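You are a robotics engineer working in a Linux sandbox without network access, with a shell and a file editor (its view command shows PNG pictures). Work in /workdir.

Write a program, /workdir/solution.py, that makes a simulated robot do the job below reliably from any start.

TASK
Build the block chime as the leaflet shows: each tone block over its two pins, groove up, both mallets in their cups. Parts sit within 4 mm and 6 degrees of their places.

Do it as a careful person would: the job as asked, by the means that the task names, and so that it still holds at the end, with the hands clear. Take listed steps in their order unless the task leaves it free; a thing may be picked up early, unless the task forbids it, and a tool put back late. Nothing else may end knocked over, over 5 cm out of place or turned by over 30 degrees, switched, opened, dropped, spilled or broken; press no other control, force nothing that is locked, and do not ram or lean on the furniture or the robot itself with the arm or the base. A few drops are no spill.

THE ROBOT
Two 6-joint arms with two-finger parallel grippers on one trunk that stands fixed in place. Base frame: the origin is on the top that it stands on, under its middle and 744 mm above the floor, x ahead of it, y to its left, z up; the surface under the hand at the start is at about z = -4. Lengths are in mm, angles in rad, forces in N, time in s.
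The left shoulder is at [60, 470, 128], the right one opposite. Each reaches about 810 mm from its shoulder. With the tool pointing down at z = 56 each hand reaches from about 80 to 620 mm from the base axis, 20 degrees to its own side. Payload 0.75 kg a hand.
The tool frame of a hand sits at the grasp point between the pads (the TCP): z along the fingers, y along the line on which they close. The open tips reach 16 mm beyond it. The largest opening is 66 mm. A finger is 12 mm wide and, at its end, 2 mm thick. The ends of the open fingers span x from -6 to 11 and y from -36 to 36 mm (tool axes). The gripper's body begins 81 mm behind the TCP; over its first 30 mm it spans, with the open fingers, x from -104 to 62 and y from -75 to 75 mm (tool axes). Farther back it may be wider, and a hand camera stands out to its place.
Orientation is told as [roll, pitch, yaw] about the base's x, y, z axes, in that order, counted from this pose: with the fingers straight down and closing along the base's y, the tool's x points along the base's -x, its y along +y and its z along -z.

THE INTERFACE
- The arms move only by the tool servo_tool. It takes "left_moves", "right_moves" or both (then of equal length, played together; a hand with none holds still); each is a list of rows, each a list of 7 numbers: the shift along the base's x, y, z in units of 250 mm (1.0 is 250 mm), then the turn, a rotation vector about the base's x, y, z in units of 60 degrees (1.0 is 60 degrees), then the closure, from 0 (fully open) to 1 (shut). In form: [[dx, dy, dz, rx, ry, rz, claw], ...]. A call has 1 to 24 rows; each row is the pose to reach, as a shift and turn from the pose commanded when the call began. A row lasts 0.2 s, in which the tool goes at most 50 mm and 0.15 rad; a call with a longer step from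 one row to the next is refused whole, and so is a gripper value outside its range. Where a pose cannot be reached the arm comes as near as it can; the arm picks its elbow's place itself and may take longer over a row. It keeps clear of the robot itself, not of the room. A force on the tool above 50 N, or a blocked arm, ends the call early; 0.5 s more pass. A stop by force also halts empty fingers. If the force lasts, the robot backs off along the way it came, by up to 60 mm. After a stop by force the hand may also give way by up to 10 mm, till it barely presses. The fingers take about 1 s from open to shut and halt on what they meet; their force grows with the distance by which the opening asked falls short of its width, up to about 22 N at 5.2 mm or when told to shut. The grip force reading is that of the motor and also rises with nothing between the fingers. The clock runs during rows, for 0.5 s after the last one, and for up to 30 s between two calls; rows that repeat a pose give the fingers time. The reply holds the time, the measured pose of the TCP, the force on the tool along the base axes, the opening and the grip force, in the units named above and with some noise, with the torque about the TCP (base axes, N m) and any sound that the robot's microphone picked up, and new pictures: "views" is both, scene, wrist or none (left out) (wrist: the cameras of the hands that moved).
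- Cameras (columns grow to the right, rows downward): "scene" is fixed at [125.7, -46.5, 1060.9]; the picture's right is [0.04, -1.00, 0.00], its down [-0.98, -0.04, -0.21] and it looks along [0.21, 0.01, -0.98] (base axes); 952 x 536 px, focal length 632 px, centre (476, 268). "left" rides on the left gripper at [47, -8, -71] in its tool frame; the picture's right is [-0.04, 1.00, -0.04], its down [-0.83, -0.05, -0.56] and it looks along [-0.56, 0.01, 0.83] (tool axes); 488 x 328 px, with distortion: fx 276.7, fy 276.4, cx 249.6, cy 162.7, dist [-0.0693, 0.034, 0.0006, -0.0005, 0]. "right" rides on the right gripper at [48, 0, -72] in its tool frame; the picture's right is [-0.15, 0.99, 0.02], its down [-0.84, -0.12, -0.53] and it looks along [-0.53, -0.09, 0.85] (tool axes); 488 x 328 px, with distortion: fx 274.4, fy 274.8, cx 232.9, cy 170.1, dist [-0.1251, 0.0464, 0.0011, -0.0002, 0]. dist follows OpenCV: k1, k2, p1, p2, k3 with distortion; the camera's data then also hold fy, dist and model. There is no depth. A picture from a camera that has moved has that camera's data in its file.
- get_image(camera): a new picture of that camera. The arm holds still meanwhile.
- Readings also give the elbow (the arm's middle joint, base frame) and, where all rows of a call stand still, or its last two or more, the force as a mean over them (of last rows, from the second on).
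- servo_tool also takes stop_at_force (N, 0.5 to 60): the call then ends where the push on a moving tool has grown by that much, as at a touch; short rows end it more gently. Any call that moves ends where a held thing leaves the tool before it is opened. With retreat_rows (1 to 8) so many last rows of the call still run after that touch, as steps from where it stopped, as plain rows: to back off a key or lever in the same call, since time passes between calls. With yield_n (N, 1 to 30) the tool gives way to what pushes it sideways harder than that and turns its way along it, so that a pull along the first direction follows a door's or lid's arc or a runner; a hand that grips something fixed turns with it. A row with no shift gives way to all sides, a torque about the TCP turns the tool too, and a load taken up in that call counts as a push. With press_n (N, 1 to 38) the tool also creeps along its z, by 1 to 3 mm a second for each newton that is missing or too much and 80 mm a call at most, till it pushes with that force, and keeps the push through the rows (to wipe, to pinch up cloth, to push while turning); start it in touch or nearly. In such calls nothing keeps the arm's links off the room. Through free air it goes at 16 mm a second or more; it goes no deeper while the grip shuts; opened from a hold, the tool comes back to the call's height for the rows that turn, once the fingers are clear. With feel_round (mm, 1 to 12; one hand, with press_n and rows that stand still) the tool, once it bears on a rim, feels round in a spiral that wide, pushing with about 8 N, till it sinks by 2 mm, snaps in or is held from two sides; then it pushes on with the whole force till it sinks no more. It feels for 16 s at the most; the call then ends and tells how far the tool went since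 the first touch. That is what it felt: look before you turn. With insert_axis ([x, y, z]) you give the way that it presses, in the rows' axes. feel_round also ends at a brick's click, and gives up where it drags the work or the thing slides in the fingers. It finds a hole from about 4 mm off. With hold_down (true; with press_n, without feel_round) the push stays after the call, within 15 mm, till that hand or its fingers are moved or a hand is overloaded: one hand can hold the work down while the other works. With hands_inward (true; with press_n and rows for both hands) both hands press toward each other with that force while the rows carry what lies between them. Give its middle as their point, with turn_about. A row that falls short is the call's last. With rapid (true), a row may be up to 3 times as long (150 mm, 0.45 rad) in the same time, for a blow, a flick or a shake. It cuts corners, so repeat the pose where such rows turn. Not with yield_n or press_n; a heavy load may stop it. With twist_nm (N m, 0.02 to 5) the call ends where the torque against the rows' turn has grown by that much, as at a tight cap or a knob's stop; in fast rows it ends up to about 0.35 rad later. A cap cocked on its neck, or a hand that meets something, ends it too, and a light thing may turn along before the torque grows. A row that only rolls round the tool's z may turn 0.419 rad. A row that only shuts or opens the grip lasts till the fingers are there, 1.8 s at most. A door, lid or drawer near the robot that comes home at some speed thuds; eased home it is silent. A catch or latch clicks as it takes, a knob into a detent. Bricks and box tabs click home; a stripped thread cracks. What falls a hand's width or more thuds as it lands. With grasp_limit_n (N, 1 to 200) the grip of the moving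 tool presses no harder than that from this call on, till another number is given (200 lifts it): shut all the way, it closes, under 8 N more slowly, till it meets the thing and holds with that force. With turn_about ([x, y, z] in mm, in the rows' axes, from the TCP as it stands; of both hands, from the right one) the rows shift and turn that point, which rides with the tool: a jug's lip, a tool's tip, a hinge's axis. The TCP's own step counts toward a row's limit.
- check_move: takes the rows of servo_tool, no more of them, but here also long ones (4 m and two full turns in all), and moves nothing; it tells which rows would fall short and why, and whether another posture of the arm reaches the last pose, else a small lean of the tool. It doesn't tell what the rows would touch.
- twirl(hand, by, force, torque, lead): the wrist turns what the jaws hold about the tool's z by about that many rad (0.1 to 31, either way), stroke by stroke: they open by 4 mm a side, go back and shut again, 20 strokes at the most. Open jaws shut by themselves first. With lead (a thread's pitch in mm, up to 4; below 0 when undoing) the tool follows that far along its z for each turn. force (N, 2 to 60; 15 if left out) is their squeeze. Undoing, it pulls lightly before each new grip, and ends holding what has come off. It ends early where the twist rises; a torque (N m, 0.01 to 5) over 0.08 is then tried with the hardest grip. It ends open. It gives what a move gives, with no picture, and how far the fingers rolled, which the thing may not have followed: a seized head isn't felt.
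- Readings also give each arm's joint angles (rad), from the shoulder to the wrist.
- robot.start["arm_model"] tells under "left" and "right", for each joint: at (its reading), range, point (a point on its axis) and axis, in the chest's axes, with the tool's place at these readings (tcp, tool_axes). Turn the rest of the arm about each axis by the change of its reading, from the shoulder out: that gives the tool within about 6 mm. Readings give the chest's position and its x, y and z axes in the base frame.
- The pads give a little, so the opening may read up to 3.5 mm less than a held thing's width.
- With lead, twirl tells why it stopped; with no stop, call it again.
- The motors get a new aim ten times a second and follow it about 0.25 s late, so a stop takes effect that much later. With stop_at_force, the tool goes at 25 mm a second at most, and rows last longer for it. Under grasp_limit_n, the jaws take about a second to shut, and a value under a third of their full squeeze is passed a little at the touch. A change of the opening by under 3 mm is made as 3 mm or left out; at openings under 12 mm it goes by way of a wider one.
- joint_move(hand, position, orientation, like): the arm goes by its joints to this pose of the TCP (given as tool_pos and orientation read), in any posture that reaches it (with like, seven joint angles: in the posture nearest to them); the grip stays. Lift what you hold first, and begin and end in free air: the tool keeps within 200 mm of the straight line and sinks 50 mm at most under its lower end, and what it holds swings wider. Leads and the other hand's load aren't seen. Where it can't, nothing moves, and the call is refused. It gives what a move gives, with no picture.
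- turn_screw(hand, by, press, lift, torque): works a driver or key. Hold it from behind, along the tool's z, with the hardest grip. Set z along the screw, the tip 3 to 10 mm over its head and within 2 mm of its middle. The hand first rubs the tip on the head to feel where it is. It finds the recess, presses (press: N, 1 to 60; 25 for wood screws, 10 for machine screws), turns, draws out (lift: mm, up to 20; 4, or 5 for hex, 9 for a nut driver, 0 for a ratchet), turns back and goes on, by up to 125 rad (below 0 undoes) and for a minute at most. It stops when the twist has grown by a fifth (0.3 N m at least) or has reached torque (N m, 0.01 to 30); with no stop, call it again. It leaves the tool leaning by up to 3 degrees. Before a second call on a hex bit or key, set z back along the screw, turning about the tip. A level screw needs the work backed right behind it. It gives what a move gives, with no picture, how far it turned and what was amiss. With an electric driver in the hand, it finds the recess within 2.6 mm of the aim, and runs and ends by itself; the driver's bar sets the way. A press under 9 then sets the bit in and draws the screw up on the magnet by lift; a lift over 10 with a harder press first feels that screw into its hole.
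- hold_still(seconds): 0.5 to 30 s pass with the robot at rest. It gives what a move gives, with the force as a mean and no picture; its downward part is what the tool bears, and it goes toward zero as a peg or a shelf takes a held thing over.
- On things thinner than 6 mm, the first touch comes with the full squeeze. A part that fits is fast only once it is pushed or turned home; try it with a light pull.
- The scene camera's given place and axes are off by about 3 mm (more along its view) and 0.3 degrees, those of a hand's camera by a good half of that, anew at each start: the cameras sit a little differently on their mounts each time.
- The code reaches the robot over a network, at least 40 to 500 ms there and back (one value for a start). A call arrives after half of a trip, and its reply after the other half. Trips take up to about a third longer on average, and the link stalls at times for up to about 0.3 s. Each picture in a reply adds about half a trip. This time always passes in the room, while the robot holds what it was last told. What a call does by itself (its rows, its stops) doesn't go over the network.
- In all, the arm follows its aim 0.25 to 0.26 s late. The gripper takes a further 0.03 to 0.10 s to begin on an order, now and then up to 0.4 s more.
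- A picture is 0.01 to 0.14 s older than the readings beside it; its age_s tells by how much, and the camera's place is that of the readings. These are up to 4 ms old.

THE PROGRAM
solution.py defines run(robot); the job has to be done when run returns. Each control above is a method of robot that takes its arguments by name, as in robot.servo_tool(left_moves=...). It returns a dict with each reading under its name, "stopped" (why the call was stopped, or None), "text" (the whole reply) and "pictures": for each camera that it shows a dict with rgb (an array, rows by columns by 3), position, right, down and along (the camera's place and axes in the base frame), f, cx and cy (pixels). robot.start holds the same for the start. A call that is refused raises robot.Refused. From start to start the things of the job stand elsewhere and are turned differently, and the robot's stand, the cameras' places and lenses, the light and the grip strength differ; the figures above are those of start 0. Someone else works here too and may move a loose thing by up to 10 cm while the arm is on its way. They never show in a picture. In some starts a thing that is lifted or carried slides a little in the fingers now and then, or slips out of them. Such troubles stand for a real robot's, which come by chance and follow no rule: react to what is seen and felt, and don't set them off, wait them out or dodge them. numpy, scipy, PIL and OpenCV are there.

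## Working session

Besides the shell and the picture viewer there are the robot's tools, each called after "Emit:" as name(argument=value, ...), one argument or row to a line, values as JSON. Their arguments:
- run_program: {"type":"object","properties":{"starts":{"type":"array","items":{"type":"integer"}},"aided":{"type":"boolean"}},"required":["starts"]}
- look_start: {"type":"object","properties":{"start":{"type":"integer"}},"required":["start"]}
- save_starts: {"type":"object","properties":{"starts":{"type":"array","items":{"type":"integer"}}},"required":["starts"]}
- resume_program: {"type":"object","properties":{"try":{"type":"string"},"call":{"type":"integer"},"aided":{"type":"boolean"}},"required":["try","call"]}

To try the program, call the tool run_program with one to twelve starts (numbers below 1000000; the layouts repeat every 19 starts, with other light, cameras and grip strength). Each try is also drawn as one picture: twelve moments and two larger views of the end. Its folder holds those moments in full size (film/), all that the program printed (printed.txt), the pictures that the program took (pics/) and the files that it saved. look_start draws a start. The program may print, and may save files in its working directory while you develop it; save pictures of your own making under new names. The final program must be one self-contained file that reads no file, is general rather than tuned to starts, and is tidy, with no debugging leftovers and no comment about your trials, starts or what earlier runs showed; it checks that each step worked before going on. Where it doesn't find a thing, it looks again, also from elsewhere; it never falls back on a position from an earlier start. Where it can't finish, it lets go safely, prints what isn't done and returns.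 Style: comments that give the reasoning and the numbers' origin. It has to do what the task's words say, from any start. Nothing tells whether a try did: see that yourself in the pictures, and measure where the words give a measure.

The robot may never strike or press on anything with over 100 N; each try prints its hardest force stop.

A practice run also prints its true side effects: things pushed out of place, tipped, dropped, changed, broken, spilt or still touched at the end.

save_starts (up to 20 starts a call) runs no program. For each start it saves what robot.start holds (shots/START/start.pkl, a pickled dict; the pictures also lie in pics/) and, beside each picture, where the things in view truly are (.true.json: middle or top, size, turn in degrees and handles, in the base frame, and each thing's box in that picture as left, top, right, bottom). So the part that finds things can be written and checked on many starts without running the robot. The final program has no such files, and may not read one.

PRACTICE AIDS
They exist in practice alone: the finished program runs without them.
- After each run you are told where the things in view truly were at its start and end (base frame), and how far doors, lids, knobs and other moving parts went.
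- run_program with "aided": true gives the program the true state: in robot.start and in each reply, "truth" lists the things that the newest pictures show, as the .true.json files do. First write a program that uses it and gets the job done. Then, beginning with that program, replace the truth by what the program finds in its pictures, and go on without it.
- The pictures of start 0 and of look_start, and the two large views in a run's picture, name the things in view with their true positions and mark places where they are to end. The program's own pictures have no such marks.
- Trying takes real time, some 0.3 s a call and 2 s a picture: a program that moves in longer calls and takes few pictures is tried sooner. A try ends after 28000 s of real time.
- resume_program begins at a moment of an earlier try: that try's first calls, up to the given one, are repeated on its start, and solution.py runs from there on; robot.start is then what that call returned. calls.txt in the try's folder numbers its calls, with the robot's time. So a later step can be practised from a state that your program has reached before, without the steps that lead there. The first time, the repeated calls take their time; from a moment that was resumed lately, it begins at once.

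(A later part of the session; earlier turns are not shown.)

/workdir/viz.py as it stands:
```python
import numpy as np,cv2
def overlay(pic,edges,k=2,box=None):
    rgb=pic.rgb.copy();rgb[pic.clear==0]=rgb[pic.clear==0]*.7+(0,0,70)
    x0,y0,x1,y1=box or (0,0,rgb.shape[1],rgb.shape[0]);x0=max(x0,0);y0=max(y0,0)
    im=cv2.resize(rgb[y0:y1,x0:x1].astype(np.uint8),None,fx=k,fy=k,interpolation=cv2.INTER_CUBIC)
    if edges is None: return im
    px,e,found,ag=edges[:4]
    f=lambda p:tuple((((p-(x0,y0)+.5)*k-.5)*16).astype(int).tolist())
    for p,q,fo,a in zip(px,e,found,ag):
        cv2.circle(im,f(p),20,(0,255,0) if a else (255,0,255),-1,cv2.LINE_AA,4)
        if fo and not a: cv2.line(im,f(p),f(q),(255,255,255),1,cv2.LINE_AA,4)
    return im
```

```bash
cd /workdir && cat src/c_arm.py src/z_dbg.py replay.py ed.py build.py
```

```text
# ---------------------------------------------------------------------------- the arms

FULL_OPENING = 66.0
FINGERTIP = 16.0        # beyond the tool's origin
# Friction: how far a command must lead each joint before it moves, shoulder to wrist.
PLAY = np.array([1.2, 13.0, 6.0, 2.5, 4.0, 1.5]) * 1e-3
# The joints' ranges less a margin, in the angles of Arm.tool_at; the elbow stays a little bent.
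LOWEST = np.array([-2.95, -1.5, 0.3, -2.95, 0.3, -2.95])
HIGHEST = np.array([2.95, 1.38, 2.85, 2.95, 2.15, 2.95])


class Arm:
    """One arm.  Its methods take and give the tool's real pose: the readings, corrected by
    the offsets of the joints and of the shoulder that the filter has learnt."""

    def __init__(self, robot, side, world):
        self.robot, self.side, self.world = robot, side, world
        model, chest = robot.start["arm_model"][side], np.array(robot.start["chest position"])
        self.shoulder, elbow, wrist = np.array(model["point"])[[1, 3, 5]] + chest
        tool = shift(*model["tcp"] + chest)
        tool[:3, :3] = np.array(model["tool_axes"]).T
        self.links = norm(elbow - self.shoulder), norm(wrist - elbow), norm(tool[:3, 3] - wrist)
        self.reading = self.joints_for(tool)
        self.command = self.tool_at(self.reading)
        self.given_mount = inv(self.command) @ Picture(side, robot.start["pictures"][side]).pose

        self.keys = [(side, "joints"), (side, "shoulder"), (side, "mount")]
        world.set(self.keys[0], np.zeros(6), np.array([1, 1, 1, 3, 3, 3]) * DEG)
        world.set(self.keys[1], np.zeros(3), [3, 3, 3])
        world.set(self.keys[2], self.given_mount, spread(2.5, 0.2))
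        world.arms[side] = self

        self.sag, self.heading = np.zeros(6), np.zeros(6)
        self.gap = self.opening = FULL_OPENING      # as read, and as asked for
        self.part = self.hold = None                # what it holds, and its pose in the tool
        self.calibrated = False

    def tool_at(self, joints):
        upper, fore, hand = self.links
        return (shift(*self.shoulder) @ turn(z=joints[0]) @ turn(y=joints[1]) @ shift(z=upper)
                @ turn(y=joints[2]) @ shift(z=fore)
                @ turn(z=joints[3]) @ turn(y=joints[4]) @ turn(z=joints[5]) @ shift(z=hand))

    def joints_for(self, tool):
        """The inverse of tool_at, elbow up.  Out of reach, the elbow comes out straight."""
        upper, fore, hand = self.links
        wrist = tool[:3, 3] - hand * tool[:3, 2] - self.shoulder
        elbow = np.arccos(np.clip((wrist @ wrist - upper**2 - fore**2) / (2 * upper * fore), -1, 1))
        lift = (np.arctan2(norm(wrist[:2]), wrist[2])
                - np.arctan2(fore * np.sin(elbow), upper + fore * np.cos(elbow)))
        rest = (turn(z=bearing(wrist)) @ turn(y=lift + elbow)).T @ tool
        return np.array([bearing(wrist), lift, elbow, bearing(rest[:, 2]),
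                         np.arccos(np.clip(rest[2, 2], -1, 1)), np.arctan2(rest[2, 1], -rest[2, 0])])

    def pose(self, reading=None, value=None):
        value = value or self.world.value
        joints = (self.reading if reading is None else reading) + value[self.side, "joints"]
        return shift(*value["stand"] + value[self.side, "shoulder"]) @ self.tool_at(joints)

    def reading_for(self, pose):
        value = self.world.value
        moved = shift(*-value["stand"] - value[self.side, "shoulder"]) @ pose
        return self.joints_for(moved) - value[self.side, "joints"]

    def camera(self, given, value):
        reading = self.joints_for(given @ inv(self.given_mount))
        return self.pose(reading, value) @ value[self.side, "mount"]

    def reaches(self, pose):
        joints = self.reading_for(pose)
        return bool(((joints > LOWEST) & (joints < HIGHEST)).all())

    def drawn_in(self, pose):
        """The pose, moved level towards the shoulder if it is beyond the arm's length."""
        inward = self.shoulder[:2] - pose[:2, 3]
        for _ in range(150):
            if self.reading_for(pose)[2] > LOWEST[2] - 0.08:
                break
            pose = shift(*3 * inward / norm(inward)) @ pose
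        return pose

    def swing(self, start, goal):
        """Poses from start to goal, a row apart.  They go round the shoulder and count the
        tool's yaw from the arm, so the wrist never winds through its stop."""
        def polar(pose):
            reach = pose[:3, 3] - self.shoulder
            local = turn(z=-bearing(reach)) @ pose @ DOWN
            tilt = tilt_to(local[:3, 2])
            return np.r_[bearing(reach), norm(reach[:2]), reach[2], tilt[:2],
                         bearing((turn(*-tilt) @ local)[:, 0])]

        a, b = polar(start), polar(goal)
        change = abs(b - a)
        length = norm([change[0] * max(a[1], b[1]), *change[1:3]])
        angle = abs((b - a)[[0, 5]].sum()) + norm(change[3:5])
        count = int(max(length / 26, angle / 0.1)) + 1      # well inside a row's limits
        return [shift(*self.shoulder) @ turn(z=p[0]) @ shift(p[1], 0, p[2]) @ turn(*p[3:5])
                @ turn(z=p[5]) @ DOWN for p in np.linspace(a, b, count + 1)[1:]]

    def rows(self, commands):
        units = np.repeat([250, 60 * DEG], 3)
        return {self.side + "_moves": [
            (offset(pose, self.command) / units).tolist() + [float(1 - self.opening / FULL_OPENING)]
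            for pose in commands]}

    def send(self, commands):
        steps = [self.command]
        for pose in commands:
            last, step = steps[-1], offset(pose, steps[-1])
            count = int(max(norm(step[:3]) / 48, norm(step[3:]) / 0.145)) + 1
            steps += [nudge(last, step * (i + 1) / count) for i in range(count)]
        for first in range(1, len(steps), 24):
            batch = steps[first:first + 24]
            reply = self.robot.servo_tool(**self.rows(batch))
            roll, pitch, yaw = reply[self.side + "_orientation"]
            tool = (shift(*reply[self.side + "_tool_pos"])
                    @ turn(z=yaw) @ turn(y=pitch) @ turn(x=roll) @ DOWN)
            self.reading, self.gap = self.joints_for(tool), reply[self.side + "_finger_gap"]
            self.command = tool if reply["stopped"] else batch[-1]
            self.force = np.array(reply[self.side + "_wrist_force"])  #DBG
            if reply["stopped"]:
                raise Setback(f"the {self.side} arm stopped: {reply['stopped']}")

    def follow(self, path, touching=False):
        """Move through these real poses, each joint commanded ahead by its play and its sag.
        In free air, what the arm then falls short by improves the figure for the sag."""
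        commands, at = [], self.reading
        for pose in path:
            aim = self.reading_for(pose)
            self.heading = np.where(abs(aim - at) > 7e-4, np.sign(aim - at), self.heading)
            commands.append(self.tool_at(aim + self.sag + PLAY * self.heading))
            at = aim
        DBG.before = self.reading  #DBG
        self.send(commands + commands[-1:])     # the extra row lets it come to rest
        DBG.moves.append((self.side, touching, DBG.before, at, self.sag.copy(), self.heading, self.reading, DBG.ncall))  #DBG
        if not touching:
            self.sag += 0.7 * (at - self.reading).clip(-0.02, 0.02)

    def move(self, goal, touching=False):
        """A short, direct move.  Gives what is left of it."""
        self.follow(self.swing(self.pose(), goal), touching)
        DBG.log('    move', 'T' if touching else '', DBG.P(goal @ DOWN), 'left', offset(goal, self.pose()) / spread(1, 1), 'F', self.force)  #DBG
        return offset(goal, self.pose())

    def grip(self, opening):
        self.opening = min(opening, FULL_OPENING)
        self.send([self.command] * 2)

    def allows(self, goal):
        """Whether the robot would take the tool there without fouling itself."""
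        above = self.drawn_in(shift(z=200 - goal[2, 3]) @ goal)
        path = self.swing(self.pose(), above)
        path = [self.drawn_in(pose) for pose in path[::len(path) // 12 + 1]] + [above, goal]
        reply = self.robot.check_move(**self.rows(self.tool_at(self.reading_for(p)) for p in path))
        DBG.log('   check', reply['text'][:300])  #DBG
        return "would fall short" not in reply["text"]

    def picture(self):
        picture = Picture(self.side, self.robot.get_image(camera=self.side)["pictures"][self.side])
        picture.mask_fingers(self.world.value[self.side, "mount"], self.gap)
        self.reading = self.joints_for(picture.pose @ inv(self.given_mount))
        # The errors change a little with posture and load, so the offsets may drift.
        self.world.loosen((self.side, "joints"), np.full(6, 0.01 * DEG))
        self.world.loosen((self.side, "shoulder"), np.full(3, 0.05))
        return picture


# -------------------------------------------------------------------------- clearances

def skin(middle, half, spacing=12):
    """Points on the surface of a box."""
    grid = np.array(list(itertools.product(
        *[np.linspace(-1, 1, int(2 * h / spacing) + 2) for h in half])))
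    return middle + grid[abs(grid).max(1) == 1] * half


# The gripper behind its fingers, in the tool's frame: slide, motor, front and rear camera.
GRIPPER = np.vstack([skin((0, 0, -80), (30, 75, 18)), skin((-4, 0, -150), (32, 38, 53)),
                     skin((-70, 0, -117), (38, 23, 23)), skin((54, 0, -80), (14, 15, 16))])


def finger_points(gap):
    """Points on both fingers, as cross-sections from the tip upwards."""
    sections = np.hstack([finger(gap, side) for side in (-1, 1)])
    sections = np.hstack([sections, sections[:, [0, 1, 4, 5]] * (0, 1, 1)])
    return np.vstack([np.linspace(a, b, 4, endpoint=False) for a, b in zip(sections, sections[1:])])


def clearance(points, boxes, limit=30.0):
    """The least distance of any point from any box; negative inside one."""
    least = limit
    low, high = points.min(0) - limit, points.max(0) + limit
    for pose, half in boxes:
        extent = abs(pose[:3, :3]) @ half
        if ((pose[:3, 3] + extent > low) & (pose[:3, 3] - extent < high)).all():
            beyond = abs((points - pose[:3, 3]) @ pose[:3, :3]) - half
            least = min(least, (norm(beyond.clip(0), axis=1) + beyond.max(1).clip(None, 0)).min())
    return least




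# ==== development only ====
import pickle, time, traceback
class DBG:
    ncc = {}; verbose = False; lines = []; edges = None; hook = None; ncall = 0
    @staticmethod
    def log(*a):
        with np.printoptions(precision=2, suppress=True, linewidth=200):
            s = f'[{DBG.ncall}] ' + ' '.join(f'{x:.2f}' if isinstance(x, (float, np.floating)) else str(x) for x in a)
        DBG.lines.append(s)
        if DBG.verbose: print(s)
    @staticmethod
    def P(T): return f'({T[0,3]:.1f},{T[1,3]:.1f},{T[2,3]:.1f} y{bearing(T[:3,0])/DEG:.1f} t{np.arccos(np.clip(T[2,2],-1,1))/DEG:.1f})'
    @staticmethod
    def S(s): return f'{s.hits}/{s.count}' + ('' if s.fits else '!') + ('' if min([1]+s.shares) > .7 else str([round(float(x),2) for x in s.shares]))
    @staticmethod
    def cand(part, pose, value, s):
        DBG.log('   cand', part.name, DBG.ncc.get(pose.tobytes(), 0.), DBG.P(value[part]), 's', round(value['scale'][0], 3).__str__(), DBG.S(s))
    moves = []
    @staticmethod
    def look(b, arm, pic, sg):
        w = b.world
        s = ' '.join(f"{p.name.replace('first ','1').replace('second ','2')[:3]}:{DBG.S(x)}" for p, x in sg.items() if x.count)
        if arm and arm.part: DBG.log('  look', s, 'hold', DBG.P(DOWN @ arm.hold), 'd', offset(arm.hold, DBG.old) / spread(1, 1))
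        else: DBG.log('  look', pic.camera, s, f's {w.scale:.4f}', *([w.value[arm.side, 'joints'] / DEG] if arm else []))
        DBG.snap(b)
    snaps = {}
    @staticmethod
    def snap(b):
        w = b.world; N = lambda k: getattr(k, 'name', k)
        DBG.snaps[DBG.ncall] = dict(value={N(k): v.copy() for k, v in w.value.items()}, rows={N(k): v for k, v in w.rows.items()}, cov=w.cov.copy(),
            known=[p.name for p in w.known], doubted=[p.name for p in b.doubted], leaflets=b.leaflets,
            arms=[dict(reading=a.reading, gap=a.gap, opening=a.opening, part=N(a.part), hold=a.hold) for a in b.arms])

class Recorder:
    def __init__(s, robot): s.robot = robot; s.start = robot.start; s.Refused = robot.Refused; s.calls = []
    def __getattr__(s, name):
        def call(**kw):
            DBG.ncall += 1
            try: r = getattr(s.robot, name)(**kw)
            except s.Refused as e: s.calls.append((name, kw, str(e))); raise
            s.calls.append((name, kw, r)); return r
        return call
_run = run
def run(robot):
    rec = Recorder(robot); t0 = time.time()
    try: _run(rec)
    except Exception: DBG.log('CRASH', traceback.format_exc()[-700:])
    DBG.log('END calls', DBG.ncall, 'pics', sum(c[0] == 'get_image' for c in rec.calls), 'real s', time.time() - t0, 'cpu', time.process_time())
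    open('log.txt', 'w').write('\n'.join(DBG.lines) + '\n')
    def pack(r):
        if not isinstance(r, dict) or not r.get('pictures'): return r
        return dict(r, pictures={k: dict(p, rgb=cv2.imencode('.png', p['rgb'])[1]) for k, p in r['pictures'].items()})
    pickle.dump((robot.start, [(n, k, pack(r)) for n, k, r in rec.calls], DBG.moves, DBG.snaps), open('rec.pkl', 'wb'))
    print(DBG.lines[-1])
"""replay.py RUN calls... : replays a try with the program version that ran it (or dev.py with NEW=1) and draws overlays"""
import sys,os,pickle,glob,importlib.util,numpy as np,cv2
from viz import overlay;from mont import mont
def folder(run): return sorted(glob.glob('/workdir/runs/%s'%run.replace(':','_start')))[-1]
def loadrec(run):
    start,calls,moves=pickle.load(open(folder(run)+'/rec.pkl','rb'))[:3]
    for n,k,r in calls:
        if isinstance(r,dict) and r.get('pictures'):
            for p in r['pictures'].values(): p['rgb']=cv2.imdecode(p['rgb'],1)
    return start,calls,moves
def state(run,n,cache={}):
    "the builder as it stood just after the look at call n, and that picture"
    import dev
    if run not in cache: cache[run]=loadrec(run),pickle.load(open(folder(run)+'/rec.pkl','rb'))[3]
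    (start,calls,_),snaps=cache[run];sn=snaps[n]
    class R:
        Refused=KeyError
        def check_move(s,**k): return dict(text='')
    r=R();r.start=start;b=dev.Builder(r);w=b.world;P={p.name:p for p in dev.PARTS};K=lambda k:P.get(k,k)
    w.value={K(k):v.copy() for k,v in sn['value'].items()};w.rows={K(k):v for k,v in sn['rows'].items()};w.cov=sn['cov'].copy();w.known=[P[k] for k in sn['known']]
    b.doubted={P[k] for k in sn['doubted']};b.leaflets=sn['leaflets']
    for a,d in zip(b.arms,sn['arms']): a.__dict__.update(d);a.part=P.get(a.part)
    cam=calls[n-1][1]['camera'];pic=dev.Picture(cam,calls[n-1][2]['pictures'][cam])
    if cam!='scene': pic.mask_fingers(w.value[cam,'mount'],w.arms[cam].gap)
    return b,pic
if __name__=='__main__':
    import dev
    ims=[];tags=[]
    for a in sys.argv[1:]:
        if ':' in a: run=a;continue
        b,pic=state(run,int(a));dev.DBG.edges=None
        if b.world.known and not os.environ.get('RAW'): b.world.match(pic,list(b.world.known))
        k=float(os.environ.get('K',1.3));ims.append(overlay(pic,dev.DBG.edges,k*(1 if pic.camera!='scene' else .512)));tags.append(run+' '+a)
    mont(ims,min(len(ims),int(4/k)),'v/m1.png',1,tags)
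def sub(f,a,b):
    f='/workdir/src/'+f;s=open(f).read();assert s.count(a)==1,(s.count(a),a);open(f,'w').write(s.replace(a,b))
import glob,sys,re
fs=sorted(glob.glob('/workdir/src/[a-y]_*.py'));body=''.join(open(f).read() for f in fs)
dev=body+open('/workdir/src/z_dbg.py').read()
final=''.join(l for l in body.splitlines(True) if '#DBG' not in l)
open('/workdir/dev.py','w').write(dev);open('/workdir/final.py','w').write(final)
if len(sys.argv)>1: open('/workdir/solution.py','w').write(final if sys.argv[1]=='final' else dev)
```

```bash
cd /workdir && cat src/d_job.py
```

```text
# ----------------------------------------------------------------------------- the job

CRUISE = 200.0      # height of an empty hand on long ways: over the mallets (155 mm at most)
CARRY = 75.0        # height of a carried part's foot: just over the pins of the built chime

Plan = namedtuple("Plan", "cost arm part grasp hold opening goal")
NO_PLAN = Plan(np.inf, *[None] * 6)


class Builder:
    def __init__(self, robot):
        self.robot, self.world = robot, World()
        self.arms = [Arm(robot, side, self.world) for side in ("right", "left")]
        self.robot_boxes = [(shift(z=40), np.array([55, 55, 40])),      # the mast and its foot
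                            (shift(z=300), np.array([30, 30, 300]))]
        self.robot_boxes += [(shift(*arm.shoulder[:2], 80), np.array([50, 50, 80]))
                             for arm in self.arms]
        self.leaflets = []
        self.doubted = set()        # parts that their latest picture did not bear out

    # ---- where things belong

    def point(self, part, x, y, z):
        return apply(self.world.value[part], np.array([x, y, z]) * self.world.scale)

    def seats(self, part):
        """The poses in which such a part is in place."""
        if isinstance(part, Rail):
            return [spanning(*[self.point(BASE, *c, BOARD_TOP) for c in pair]) for pair in DOWELS]
        if isinstance(part, Mallet):
            return [shift(*self.point(BASE, *c, CUP_FLOOR + STICK_LENGTH)) for c in CUPS]
        # The rails have play on their dowels, so a block goes by where their pins really are.
        pins = [self.point(rail, *c, FELT_TOP) for rail in RAILS for c in PINS
                if rail in self.world.known]
        ends = [self.point(BASE, 40 * part.index - 115, y, BOARD_TOP + FELT_TOP)
                for y in part.feet[:, 0]]
        return [spanning(*[next((pin for pin in pins if norm(pin - end) < 5), end) for end in ends])]

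    def sits_in(self, part, seat):
        """Whether the part was last seen there, well within the task's 4 mm and 6 degrees."""
        if part not in self.world.known or part in self.doubted:
            return False
        pose, feet = self.world.value[part], part.feet * self.world.scale
        miss = min(norm(apply(pose, feet) - apply(seat, feet[::way]), axis=1).max()
                   for way in (1, -1))
        return miss < (6 if isinstance(part, Mallet) else 3) and pose[2, 2] > np.cos(6 * DEG)

    def open_places(self):
        """The places still to fill, in the leaflet's order: the parts that would do, and the
        number of the seat.  Of two like seats the far one comes first, to work back from it."""
        places = []
        for group in [RAILS] + [[block] for block in BLOCKS] + [MALLETS]:
            seats = self.seats(group[0])
            spare = [part for part in group if not any(self.sits_in(part, seat) for seat in seats)]
            for i in np.argsort([-norm(seat[:3, 3] - self.arms[0].shoulder) for seat in seats]):
                if not any(self.sits_in(part, seats[i]) for part in group):
                    places.append((spare, i))
        return places

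    # ---- moving about

    def boxes(self, parts):
        scale = self.world.scale
        return [(self.world.value[part] @ shift(*np.multiply(middle, scale)),
                 np.multiply(half, scale)) for part in parts for middle, half in part.boxes]

    def obstacles(self, but=None):
        others = [part for part in self.world.known if part is not but]
        return self.robot_boxes + self.leaflets + self.boxes(others)

    def hull(self, arm):
        """Points on the hand and on what it holds, in the tool's frame."""
        points = [GRIPPER, *finger_points(max(arm.gap, arm.opening))]
        if arm.part:
            points += [apply(arm.hold, skin(*box) * self.world.scale) for box in arm.part.boxes]
        return np.vstack(points)

    def travel(self, arm, goal):
        """Go to a pose by the lowest and shortest way that keeps clear of everything known."""
        start, hull, boxes = arm.pose(), self.hull(arm), self.obstacles(arm.part)
        ends = [(pose[:3, 3], clearance(apply(pose, hull), boxes)) for pose in (start, goal)]

        def spare_room(path):
            # 12 mm are wanted, or less close to an end that is itself in a tight spot.
            return min(clearance(apply(pose, hull), boxes)
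                       - min([12] + [room - 1 + 0.05 * norm(pose[:2, 3] - at[:2]) for at, room in ends])
                       for pose in path)

        def routes():
            floor = max(start[2, 3], goal[2, 3])
            if norm(offset(goal, start)[:2]) < 120:
                yield [goal]
            else:
                hanging = goal[2, 3] - apply(goal, hull)[:, 2].min()
                floor = max(floor, CARRY + hanging if arm.part else CRUISE)
            for rise, detour in itertools.product((0, 25, 60, 100, 150), (0, -50, 50, -100, 100)):
                up, over = (arm.drawn_in(shift(z=floor + rise - pose[2, 3]) @ pose)
                            for pose in (start, goal))
                crossing = arm.swing(up, over)
                middle = [shift(x=detour) @ crossing[len(crossing) // 2]] if detour else []
                yield [up, *middle, over, goal]

        best = None
        for corners in routes():
            path = []
            for a, b in zip([start] + corners, corners):    # a pause keeps each corner square
                path += [arm.drawn_in(pose) for pose in arm.swing(a, b) + [b]]
            room = spare_room(path)
            if best is None or room > best[0] + 1:
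                best = room, path
                DBG.route = len(corners), corners[0][2, 3]  #DBG
            if room >= 0:
                break
        DBG.log('  travel', arm.side, DBG.P(goal @ DOWN), 'room', best[0], 'ends', ends[0][1], ends[1][1], *DBG.route)  #DBG
        arm.follow(best[1])

    def stand_off(self, arm, pose, back, up):
        """Go above and behind a tool pose, from where the camera sees what is at that pose."""
        hull, boxes = self.hull(arm), self.obstacles(arm.part)
        behind = pose[:2, 0] / norm(pose[:2, 0])
        options = [arm.drawn_in(shift(*behind * back * share, up + rise) @ pose)
                   for rise in (0, 30, 60, 100) for share in (1, 0.5, 0)]
        self.travel(arm, max(options, key=lambda option: (
            arm.reaches(option), clearance(apply(option, hull), boxes, 14))))

    def park(self, arm):
        """High up on the arm's own side, out of the other arm's way and the scene camera's."""
        spot = shift(330, 500, 280) if arm.side == "left" else shift(280, -680, 280) @ turn(z=-0.7)
        if norm(offset(spot @ DOWN, arm.pose())[:3]) > 30:
            arm.opening = FULL_OPENING
            self.travel(arm, spot @ DOWN)

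    # ---- looking

    def note(self, sightings):
        self.doubted |= {part for part, sighting in sightings.items() if sighting.refuted}
        self.doubted -= {part for part, sighting in sightings.items() if sighting.confirmed}
        return {part for part, sighting in sightings.items() if sighting.confirmed}

    def look(self, arm):
        """Take a picture with a hand and learn from it, also how its load sits in the fingers.
        Gives the picture and the parts that it bears out."""
        world, picture = self.world, arm.picture()
        world.shake()
        DBG.snap(self)  #DBG
        if arm.part:
            self.find_in_hand(arm, picture)
        sightings = world.observe(picture, list(world.known))
        if arm.part:
            DBG.old = arm.hold  #DBG
            arm.hold = (world.value[arm.side, "mount"] @ inv(world.camera(picture))
                        @ world.value[arm.part])
        DBG.look(self, arm, picture, sightings)  #DBG
        return picture, self.note(sightings)

    def find_in_hand(self, arm, picture):
        """The pads fix the load sideways, but it may slide or swivel between them."""
        world, part, tool = self.world, arm.part, arm.pose()
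        sigma = spread((3, 1, 3), 2 if isinstance(part, Mallet) else (0.5, 2, 1))
        slides = itertools.product((0, -12, 12), (0, 8), np.array([0, -8, 8, -18, 18]) * DEG)
        for x, z, swivel in sorted(slides, key=np.count_nonzero):
            world.suppose(picture, part, tool @ shift(x, 0, z) @ turn(y=swivel) @ arm.hold,
                          sigma, tool)
            sighting = world.match(picture, [part])[2][part]
            if sighting.confirmed and sighting.share > 0.6:
                return
            DBG.log('   in hand?', x, z, swivel, DBG.S(sighting))  #DBG
        raise Setback(f"the {part.name} is not seen in the fingers")

    def overview(self):
        """Park the arms and learn from the scene camera."""
        for arm in self.arms:
            self.park(arm)
        picture = Picture("scene", self.robot.get_image(camera="scene")["pictures"]["scene"])
        self.world.shake()
        sightings = self.world.observe(picture, list(self.world.known))
        DBG.look(self, None, picture, sightings)  #DBG
        self.note(sightings)
        return picture

    def missing(self, parts):
        return [part for part in parts if part in self.doubted or part not in self.world.known]

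    def seek(self, picture, parts):
        """Search a picture for those of the parts that are not where they were thought to be."""
        for part in self.missing(parts):
            if self.world.search(picture, part, [usual_lie(part, self.world.scale)]):
                self.doubted.discard(part)

    def gaze(self, arm, x, y, yaw=0.0, height=220.0, lean=(0.0, 0.0)):
        """Look down on a spot of the table; the yaw counts from the arm's direction."""
        arm.opening = FULL_OPENING
        heading = bearing(np.array([x, y]) - arm.shoulder[:2]) + yaw
        self.stand_off(arm, shift(x, y) @ turn(z=heading) @ turn(*lean) @ shift(z=height) @ DOWN,
                       0.3 * height, 0)
        return self.look(arm)[0]

    def calibrate(self, arm, part):
        """Views of one part from several sides show how far the arm's readings are off."""
        if not arm.calibrated:
            x, y = self.world.value[part][:2, 3]
            for yaw, height, lean in [(0, 230, (0, 0)), (-1.1, 200, (0.3, 0)),
                                      (0, 180, (0, -0.35)), (1.1, 200, (-0.3, 0))]:
                self.seek(self.gaze(arm, x, y, yaw, height, lean), [part])
            arm.calibrated = True

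    def survey(self, parts):
        """Find these parts: with the scene camera, then with the hands' cameras, first where
        they were last seen and then all over the table."""
        picture = self.overview()
        self.leaflets = self.leaflets or find_leaflets(picture, self.world.camera(picture))
        self.seek(picture, PARTS)
        spots = [self.world.value[part][:2, 3] for part in self.missing(parts)
                 if part in self.world.value]
        spots += [(x, y) for y in (-130, -300, -470, 40, 210) for x in (330, 500, 160)]
        for x, y in spots:
            if not self.missing(parts):
                break
            arm, other = self.arms if y < 0 else self.arms[::-1]
            if norm((x, y) - arm.shoulder[:2]) > 120:
                self.park(other)
                self.seek(self.gaze(arm, x, y), parts)

    # ---- planning

    def grasps(self, part):
        """Ways to take a part: the cost, and the tool's pose in the part's frame before and after
        the fingers shut.  Leaning and rolling add reach, and like a grip off the middle they
        get round tall neighbours.  A bar turns flat to rolled pads; a ball does not care."""
        if isinstance(part, Mallet):
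            for yaw, lean, roll in itertools.product(range(0, 360, 30), (0, -10, 10),
                                                     (0, -15, 15, -30, 30)):
                grasp = (turn(z=yaw * DEG) @ turn(x=roll * DEG) @ turn(y=lean * DEG)
                         @ DOWN @ shift(-1, 0, -4 - abs(roll) / 8))
                yield (abs(lean) + abs(roll)) / 8, grasp, grasp
            return
        half = part.half * self.world.scale
        # Leaning far forward, the camera would lose sight of a block's far hole.
        leans = (0, -10, 10, -18, 18, 25) if isinstance(part, Rail) else (0, -10, 8, -18, -26)
        for way, lean, along, roll in itertools.product(
                (0, np.pi), leans, (0, -0.34, 0.34, -0.68, 0.68), (0, -8, 8, -16, 16)):
            grasp = (turn(z=way) @ shift(along * half[0], 0, 4 + abs(lean) / 10 + abs(roll) / 5)
                     @ turn(y=lean * DEG) @ DOWN @ shift(z=-FINGERTIP))
            rolled = shift(z=half[2]) @ turn(x=roll * DEG) @ shift(z=-half[2]) @ grasp
            yield abs(lean) / 8 + 10 * abs(along) + abs(roll) / 2, rolled, grasp

    def awkwardness(self, arm, tool, gap, lift, boxes):
        """The cost of working at a tool pose; infinite where the hand cannot."""
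        raised = shift(z=lift) @ tool
        if not (arm.reaches(tool) and arm.reaches(raised)):
            return np.inf
        fingers = apply(tool, finger_points(gap))
        body = clearance(np.vstack([apply(tool, GRIPPER), *fingers[4:]]), boxes, 15)
        tips = clearance(np.vstack(fingers[:4]), boxes, 3)
        joints = arm.reading_for(raised)
        return (np.inf if body < 3 else (15 - body) / 2 + 2 * (3 - tips)
                + 8 * max(0, 0.55 - joints[2]) + 0.2 * abs(joints[5]))

    def plan(self, arms, part, pose, goal):
        """The cheapest Plan for taking a part from a pose to a goal; NO_PLAN if there is none."""
        scale, boxes = self.world.scale, self.obstacles(part)
        width, lift = 2 * part.half[1] * scale, part.depth * scale + 10
        turns = range(0, 360, 20 if isinstance(part, Mallet) else 180)
        goals = [goal @ turn(z=angle * DEG) for angle in turns]
        best = NO_PLAN
        for (cost, grasp, hold), arm in itertools.product(
                sorted(self.grasps(part), key=lambda entry: entry[0]), arms):
            if cost >= best.cost:
                break
            tool = pose @ grasp
            cost, opening = min((cost + tight + self.awkwardness(arm, tool, gap, lift, boxes), gap)
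                                for gap, tight in ((width + 14, 0), (width + 7, 1)))
            if cost >= best.cost:
                continue
            costs = [cost + self.awkwardness(arm, g @ hold, width + 7, lift, boxes) for g in goals]
            near_robot = clearance(apply(tool, GRIPPER), self.robot_boxes, 50) < 50
            if min(costs) < best.cost and (not near_robot or arm.allows(tool)):
                best = Plan(min(costs), arm, part, grasp, hold, opening, goals[np.argmin(costs)])
        return best

    def free_spots(self, picture, part, arms):
        """Poses on bare table, best first, where these arms all reach a bar."""
        view, shown, corner = picture.top_view(self.world.camera(picture), 0)
        view = cv2.GaussianBlur(view, (0, 0), 1)
        odd = view - np.median(view[shown], axis=0)
        rough = cv2.morphologyEx(view, cv2.MORPH_GRADIENT, np.ones((3, 3))).max(2) > 0.12
        cluttered = rough | ~shown | (abs(odd).max(2) > 0.45)
        room = skin((0, 0, 10), (part.half[0] * self.world.scale + 15, 40, 1), 6)
        boxes, spots = self.obstacles(part), []
        for x, y, yaw in itertools.product(range(120, 440, 20), range(-360, 200, 20), range(6)):
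            stretch = sum(max(0, abs(norm((x, y) - arm.shoulder[:2]) - 400) - 130) for arm in arms)
            if stretch < 90:
                pose = shift(x, y) @ turn(z=yaw * np.pi / 6)
                points = apply(pose, room)
                cells = ((points[:, :2] - corner) / CELL).astype(int)
                column, row = cells.clip(0, np.array(shown.shape[::-1]) - 1).T
                spots.append((300 * cluttered[row, column].mean() + stretch / 3
                              + max(0, 220 - norm((x, y))) / 5 - clearance(points, boxes, 20), pose))
        return [pose for _, pose in sorted(spots, key=lambda spot: spot[0])]

    # ---- handling

    def settle(self, arm, goal, probes, tolerance):
        """Repeat a short move till these points of the tool's frame are where they should be."""
        for _ in range(6):
            miss = apply(goal, probes) - apply(arm.pose(), probes)
            if norm(miss[:, :2], axis=1).max() < tolerance and abs(miss[:, 2]).max() < 1.5:
                return True
            arm.move(goal)
        return False

    def pick(self, arm, part, goal):
        """Take hold of a part and lift it.  Gives the goal, turned to suit the grasp."""
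        world = self.world
        for other in self.arms:
            if other is not arm:
                self.park(other)
        self.calibrate(arm, part)

        # It may be moved while the hand is on its way: look from afar, then from close by.
        for _ in range(4):
            plan = self.plan([arm], part, world.value[part], goal)
            if self.missing([part]) or not plan.arm:
                raise Setback(f"the {part.name} is not where the {arm.side} hand can take it")
            grasp, opening = plan.grasp, plan.opening
            DBG.log('PICK', part.name, arm.side, DBG.P(world.value[part]), 'cost', plan[0], 'grasp', DBG.P(grasp @ DOWN), 'open', opening)  #DBG
            arm.opening = FULL_OPENING
            self.stand_off(arm, world.value[part] @ grasp, 50, 40 if part in MALLETS else 120)
            picture, seen = self.look(arm)
            if part in seen:
                arm.opening = opening
                self.travel(arm, shift(z=32) @ world.value[part] @ grasp)
                picture, seen = self.look(arm)
                if part in seen:
                    break
            self.doubted.add(part)
            self.seek(self.gaze(arm, *world.value[part][:2, 3]), [part])
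        else:
            raise Setback(f"the {part.name} is not seen clearly enough to take it")

        tool = world.value[part] @ grasp
        self.settle(arm, shift(z=20) @ tool, [(-30, 0, FINGERTIP), (30, 0, FINGERTIP)], 1.2)
        for height in (7, 0):
            if arm.move(shift(z=height) @ tool, touching=True)[2] < -4.5:
                raise Setback(f"a finger met something beside the {part.name}")
        arm.grip(0)
        if abs(arm.gap - 2 * part.half[1] * world.scale) > 4:
            raise Setback(f"the fingers did not close on the {part.name}")
        arm.part, arm.hold = part, inv(arm.pose()) @ tool @ inv(plan.hold)
        DBG.log('  gap', arm.gap, 2 * part.half[1] * world.scale)  #DBG
        arm.move(shift(z=part.depth * world.scale + 10) @ tool)
        self.look(arm)
        return plan.goal

    def release(self, arm):
        """Open just enough not to push a neighbour, and rise clear."""
        part, tool = arm.part, arm.pose()
        arm.part = None
        self.world.loosen(part, spread((1.5, 1.5, 2), 2 if part in MALLETS else 1))
        self.world.value[part] = tool @ arm.hold
        arm.grip(arm.gap + 8)
        arm.follow([arm.drawn_in(shift(z=height) @ tool) for height in (8, 16, 28, 45)])

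    def check(self, arm, part, tool):
        """Look at a part that was let go at this tool pose."""
        arm.opening = FULL_OPENING
        self.doubted.add(part)
        for back, up in ((20, 60), (70, 60)) if part in MALLETS else ((50, 110), (-10, 90)):
            self.stand_off(arm, tool, back, up)
            self.look(arm)

    def lay_down(self, arm, spot):
        part = arm.part
        self.travel(arm, shift(z=35) @ spot @ inv(arm.hold))
        self.look(arm)
        tool = spot @ inv(arm.hold)
        for height in (24, 15, 7, -0.5):
            if arm.move(shift(z=height) @ tool, touching=height < 20)[2] < -5:
                break       # it rests on something
        self.release(arm)
        self.check(arm, part, tool)

    def fit(self, arm, number, planned):
        """Lower the held part into its seat, and let go once it is seen to be in."""
        world, part = self.world, arm.part
        depth, feet = part.depth * world.scale, part.feet * world.scale

        def seat():
            pose = self.seats(part)[number]
            angle = offset(planned, pose)[5]
            return pose @ turn(z=angle if part in MALLETS else np.pi * round(angle / np.pi))

        def tool(height):
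            return shift(z=height) @ seat() @ inv(arm.hold)

        def look():
            """Where the part's feet are, counted from their seats."""
            self.look(arm)
            if BASE in self.doubted:
                raise Setback("the base has moved")
            miss = apply(world.value[part], feet) - apply(seat(), feet)
            DBG.log('   feet', (miss - (0, 0, depth)).ravel())  #DBG
            return miss

        self.stand_off(arm, tool(depth), 0.85 * part.half[0], 30 if part in MALLETS else 55)
        look()
        self.travel(arm, tool(depth + 14))
        look()
        # Should it not go in where it seems right, try a millimetre to each side.
        for aside in [(0, 0), (0, 0), (1, 0), (-1, 0), (0, 1), (0, -1)]:
            trial = shift(*seat()[:2, :2] @ aside)
            for _ in range(3):
                self.settle(arm, trial @ tool(depth + 3), apply(arm.hold, feet), 0.55)
                if norm(look()[:, :2] - trial[:2, 3], axis=1).max() < 0.8:
                    break
            # The arm gives way by 1 mm for 4 N, so this presses gently if it finds no hole.
            arm.follow([trial @ tool(depth + height) for height in (1, -1, -3, -6)], touching=True)
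            DBG.log('  probe F', arm.force)  #DBG
            self.jostle(part)
            if look()[:, 2].max() < depth - 3:
                break
            DBG.log('MISSED', part.name)  #DBG
            arm.move(shift(z=14) @ arm.pose())
            look()
        else:
            raise Setback(f"the {part.name} does not go in")
        for height in (depth / 2 - 3, 0):
            if arm.move(tool(height), touching=True)[2] < -4:
                break
        self.jostle(part)
        let_go = arm.pose()
        self.release(arm)
        self.check(arm, part, let_go)
        DBG.log('PLACED', part.name, DBG.P(world.value[part]), (apply(world.value[part], feet) - apply(seat(), feet)).ravel(), self.sits_in(part, seat()))  #DBG

    def jostle(self, part):
        """After a touch the base may have slid, and what sits on it have shifted in its play."""
        built = [other for other in PARTS[1:] if other is not part
                 and any(self.sits_in(other, seat) for seat in self.seats(other))]
        self.world.loosen_together([BASE] + built, 0.7, 0.2)
        for other in built:
            self.world.loosen(other, spread((0.3, 0.3, 0.05), (0.1, 0.02, 0.15)))

    def install(self, parts, number):
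        """Bring one of these parts to that seat, by way of the table if no one grasp will do."""
        world = self.world
        if self.missing([BASE]) or self.missing(parts) == parts:
            self.survey([BASE] + parts)
        if not self.missing([BASE]):
            self.calibrate(self.arms[0], BASE)
        parts = [part for part in parts if not self.missing([part, BASE])]
        if not parts:
            raise Setback("the part or the base was not found")
        goal = self.seats(parts[0])[number]
        plan = min((self.plan(self.arms, part, world.value[part], goal) for part in parts),
                   key=lambda plan: plan.cost)
        part = plan.part or parts[0]
        if plan.cost > 6 and part not in MALLETS:
            for spot in self.free_spots(self.overview(), part, self.arms)[:12]:
                onward = self.plan(self.arms, part, spot, goal)
                if onward.cost < plan.cost - 2:
                    first = self.plan(self.arms, part, world.value[part], spot)
                    if first.arm:
                        DBG.log('RELAY', part.name, DBG.P(spot), plan.cost, first.cost, onward.cost)  #DBG
                        self.lay_down(first.arm, self.pick(first.arm, part, spot))
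                        plan = onward
                        break
        if not plan.arm:
            raise Setback(f"no hand can bring the {part.name} to its place")
        self.fit(plan.arm, number, self.pick(plan.arm, part, goal))

    def recover(self):
        for arm in self.arms:
            if arm.part:
                self.doubted.add(arm.part)
                self.release(arm)
            elif arm.pose()[2, 3] < CRUISE - 30:
                arm.grip(max(arm.opening, arm.gap + 8))
                arm.move(arm.drawn_in(shift(z=50) @ arm.pose()))

    def build(self):
        self.survey(PARTS)
        setbacks = 0
        for _ in range(14):
            places = self.open_places()
            if not places or setbacks > 2:
                break
            try:
                self.install(*places[0])
            except Setback as why:
                DBG.log('SETBACK', why)  #DBG
                setbacks += 1
                self.recover()
        self.overview()


def run(robot):
    Builder(robot).build()
```

```bash
cd /workdir && sed -n 370,462p runs/009_start2/log.txt | cut -c1-220
```

```text
[322]   look right bas:88/91 1ra:26/27 2ra:20/24 ora:1/1 gre:71/71 blu:102/102 pur:94/94 yel:29/29 s 0.9436 [-0.15  0.21 -0.24 -0.13  0.49 -3.66]
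[322]   travel right (410.1,-298.1,148.2 y0.5 t0.9) room 18.00 ends 30.00 30.00 1 148.19
[324]   look right bas:44/45 2ra:23/24 gre:34/35 blu:61/61 pur:62/62 yel:18/18 s 0.9436 [-0.15  0.21 -0.23 -0.13  0.49 -3.66]
[324] PLACED purple block (400.4,-298.5,34.4 y0.6 t0.1) [-0.82 -1.11 -0.27 -0.83 -0.63 -0.13] True
[324] PICK second mallet right (251.1,-501.1,122.8 y0.0 t0.0) cost 0.03 grasp (1.0,0.0,4.0 y0.0 t0.0) open 34.76
[324]   travel right (202.1,-501.1,166.8 y0.0 t0.0) room 18.00 ends 30.00 30.00 3 200.00
[326]   look right bas:16/16 1ma:8/8 2ma:26/26 s 0.9435 [-0.15  0.19 -0.23 -0.14  0.5  -3.67]
[326]   travel right (252.1,-500.9,159.2 y0.0 t0.0) room 9.57 ends 30.00 21.57 1 159.24
[328]   look right 1ma:8/17 2ma:21/26 s 0.9435 [-0.15  0.2  -0.23 -0.14  0.52 -3.67]
[329]     move  (252.5,-501.1,146.7 y0.0 t0.0) left [ 0.22 -0.58 -0.99 -0.02  0.09  0.07] F [-0.1  0.2  2.8]
[330]     move T (252.5,-501.1,133.7 y0.0 t0.0) left [ 1.5  -0.09  0.82 -0.04 -0.09 -0.05] F [-0.6  0.6  1.8]
[331]     move T (252.5,-501.1,126.7 y0.0 t0.0) left [ 0.99 -0.29 -0.07 -0.11 -0.2  -0.06] F [ 0.2 -0.4  3.1]
[332]   gap 17.60 20.76
[333]     move  (252.5,-501.1,160.8 y0.0 t0.0) left [ 1.03 -1.68 -2.65  0.01  0.6  -0.04] F [ 1.  -0.3 -3.6]
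[334]    in hand? 0 0 0.00 11/12
[334]    in hand? 0 0 -0.14 12/12
[334]    in hand? 0 0 0.14 12/12
[334]    in hand? 0 0 -0.31 12/14
[334]    in hand? 0 0 0.31 12/12
[334]    in hand? 0 8 0.00 4/12!
[334]    in hand? -12 0 0.00 0/14!
[334]    in hand? 12 0 0.00 0/14!
[334]    in hand? 0 8 -0.14 4/13!
[334]    in hand? 0 8 0.14 5/12!
[334]    in hand? 0 8 -0.31 6/14!
[334]    in hand? 0 8 0.31 5/12!
[334]    in hand? -12 0 -0.14 1/14!
[334]    in hand? -12 0 0.14 1/16!
[334]    in hand? -12 0 -0.31 0/15!
[334]    in hand? -12 0 0.31 1/14!
[334]    in hand? -12 8 0.00 7/12
[334]    in hand? 12 0 -0.14 0/15!
[334]    in hand? 12 0 0.14 0/15!
[334]    in hand? 12 0 -0.31 0/16!
[334]    in hand? 12 0 0.31 0/16!
[334]    in hand? 12 8 0.00 2/20!
[334]    in hand? -12 8 -0.14 7/12
[334]    in hand? -12 8 0.14 7/12
[334]    in hand? -12 8 -0.31 0/15!
[334]    in hand? -12 8 0.31 7/12
[334]    in hand? 12 8 -0.14 1/19!
[334]    in hand? 12 8 0.14 1/20!
[334]    in hand? 12 8 -0.31 1/20!
[334]    in hand? 12 8 0.31 1/18!
[334] SETBACK the second mallet is not seen in the fingers
[336] PICK first mallet right (252.7,-437.5,123.5 y-0.0 t0.0) cost 0.17 grasp (0.5,0.9,4.0 y60.0 t0.0) open 34.76
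[336]   travel right (253.2,-436.7,167.5 y60.0 t0.0) room 11.70 ends 30.00 27.43 3 209.50
[338]   look right bas:143/144 1ra:3/10![0.4] 2ra:5/6 red:2/2 ora:24/24 gre:91/91 blu:97/97 pur:99/99 1ma:19/26 yel:53/53 s 0.9435 [-0.15  0.2  -0.24 -0.13  0.51 -3.65]
[338]   travel right (253.5,-436.7,159.3 y60.0 t0.0) room 10.64 ends 23.98 22.64 1 159.29
[340]   look right bas:69/69 1ra:6/10 ora:22/22 gre:94/94 blu:90/90 pur:63/63 1ma:18/26 yel:56/56 s 0.9435 [-0.15  0.2  -0.24 -0.13  0.51 -3.64]
[341]     move  (253.6,-436.7,147.1 y60.0 t0.0) left [-0.39  0.94  3.48  0.17 -0.7  -0.01] F [0.3 0.1 3. ]
[342]     move  (253.6,-436.7,147.1 y60.0 t0.0) left [ 0.92 -0.17 -1.41 -0.44  0.25  0.11] F [ 0.6  0.4 -3. ]
[343]     move  (253.6,-436.7,147.1 y60.0 t0.0) left [-0.89  0.84  2.58  0.25 -0.69 -0.24] F [-3.9 -0.1 -0.6]
[344]     move  (253.6,-436.7,147.1 y60.0 t0.0) left [ 0.91 -0.16 -2.62  0.04  0.35  0.28] F [3.6 0.4 1.4]
[345]     move  (253.6,-436.7,147.1 y60.0 t0.0) left [-0.2  -0.56  1.98  0.1  -0.38 -0.12] F [-0.6 -0.1  2.1]
[346]     move  (253.6,-436.7,147.1 y60.0 t0.0) left [ 1.02  0.04 -3.01 -0.17  0.76 -0.23] F [ 1.3  0.4 -2.8]
[347]     move T (253.6,-436.7,134.1 y60.0 t0.0) left [ 0.3   1.03  0.99  0.2  -0.45  0.1 ] F [ 0.  -0.3  2.7]
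[348]     move T (253.6,-436.7,127.1 y60.0 t0.0) left [ 0.19 -0.48  1.21 -0.12 -0.72  0.09] F [-0.2  1.   2.5]
[349]   gap 17.60 20.76
[350]     move  (253.6,-436.7,161.3 y60.0 t0.0) left [ 1.93  0.04 -1.69 -0.04 -0.08  0.11] F [ 1.2  1.6 -3. ]
[351]    in hand? 0 0 0.00 9/9
[351]    in hand? 0 0 -0.14 10/10
[351]    in hand? 0 0 0.14 10/10
[351]    in hand? 0 0 -0.31 14/14
[351]    in hand? 0 0 0.31 10/10
[351]    in hand? 0 8 0.00 6/12
[351]    in hand? -12 0 0.00 1/14!
[351]    in hand? 12 0 0.00 0/12!
[351]    in hand? 0 8 -0.14 5/13!
[351]    in hand? 0 8 0.14 5/9
[351]    in hand? 0 8 -0.31 9/15
[351]    in hand? 0 8 0.31 4/10!
[351]    in hand? -12 0 -0.14 1/15!
[351]    in hand? -12 0 0.14 0/11!
[351]    in hand? -12 0 -0.31 0/15!
[351]    in hand? -12 0 0.31 0/11!
[351]    in hand? -12 8 0.00 0/14!
[351]    in hand? 12 0 -0.14 0/13!
[351]    in hand? 12 0 0.14 0/12!
[351]    in hand? 12 0 -0.31 0/15!
[351]    in hand? 12 0 0.31 0/13!
[351]    in hand? 12 8 0.00 1/18!
[351]    in hand? -12 8 -0.14 0/14!
[351]    in hand? -12 8 0.14 6/13
[351]    in hand? -12 8 -0.31 0/14!
[351]    in hand? -12 8 0.31 6/12
[351]    in hand? 12 8 -0.14 0/19!
[351]    in hand? 12 8 0.14 1/18!
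[351]    in hand? 12 8 -0.31 0/20!
[351]    in hand? 12 8 0.31 1/18!
[351] SETBACK the first mallet is not seen in the fingers
[353]   travel right (280.0,-680.0,280.0 y-40.1 t0.0) room 18.00 ends 28.70 30.00 3 280.00
[356]   look scene bas:102/106 1ra:25/30 2ra:11/22 red:72/72 ora:67/67 gre:68/68 blu:67/67 pur:95/95 1ma:0/25! 2ma:0/25! yel:64/66 s 0.9435
```

```bash
cd /workdir && export OMP_NUM_THREADS=1 && python build.py dev && K=2 python replay.py 009:2 326 328 334 351
```

```text
(no output)
```

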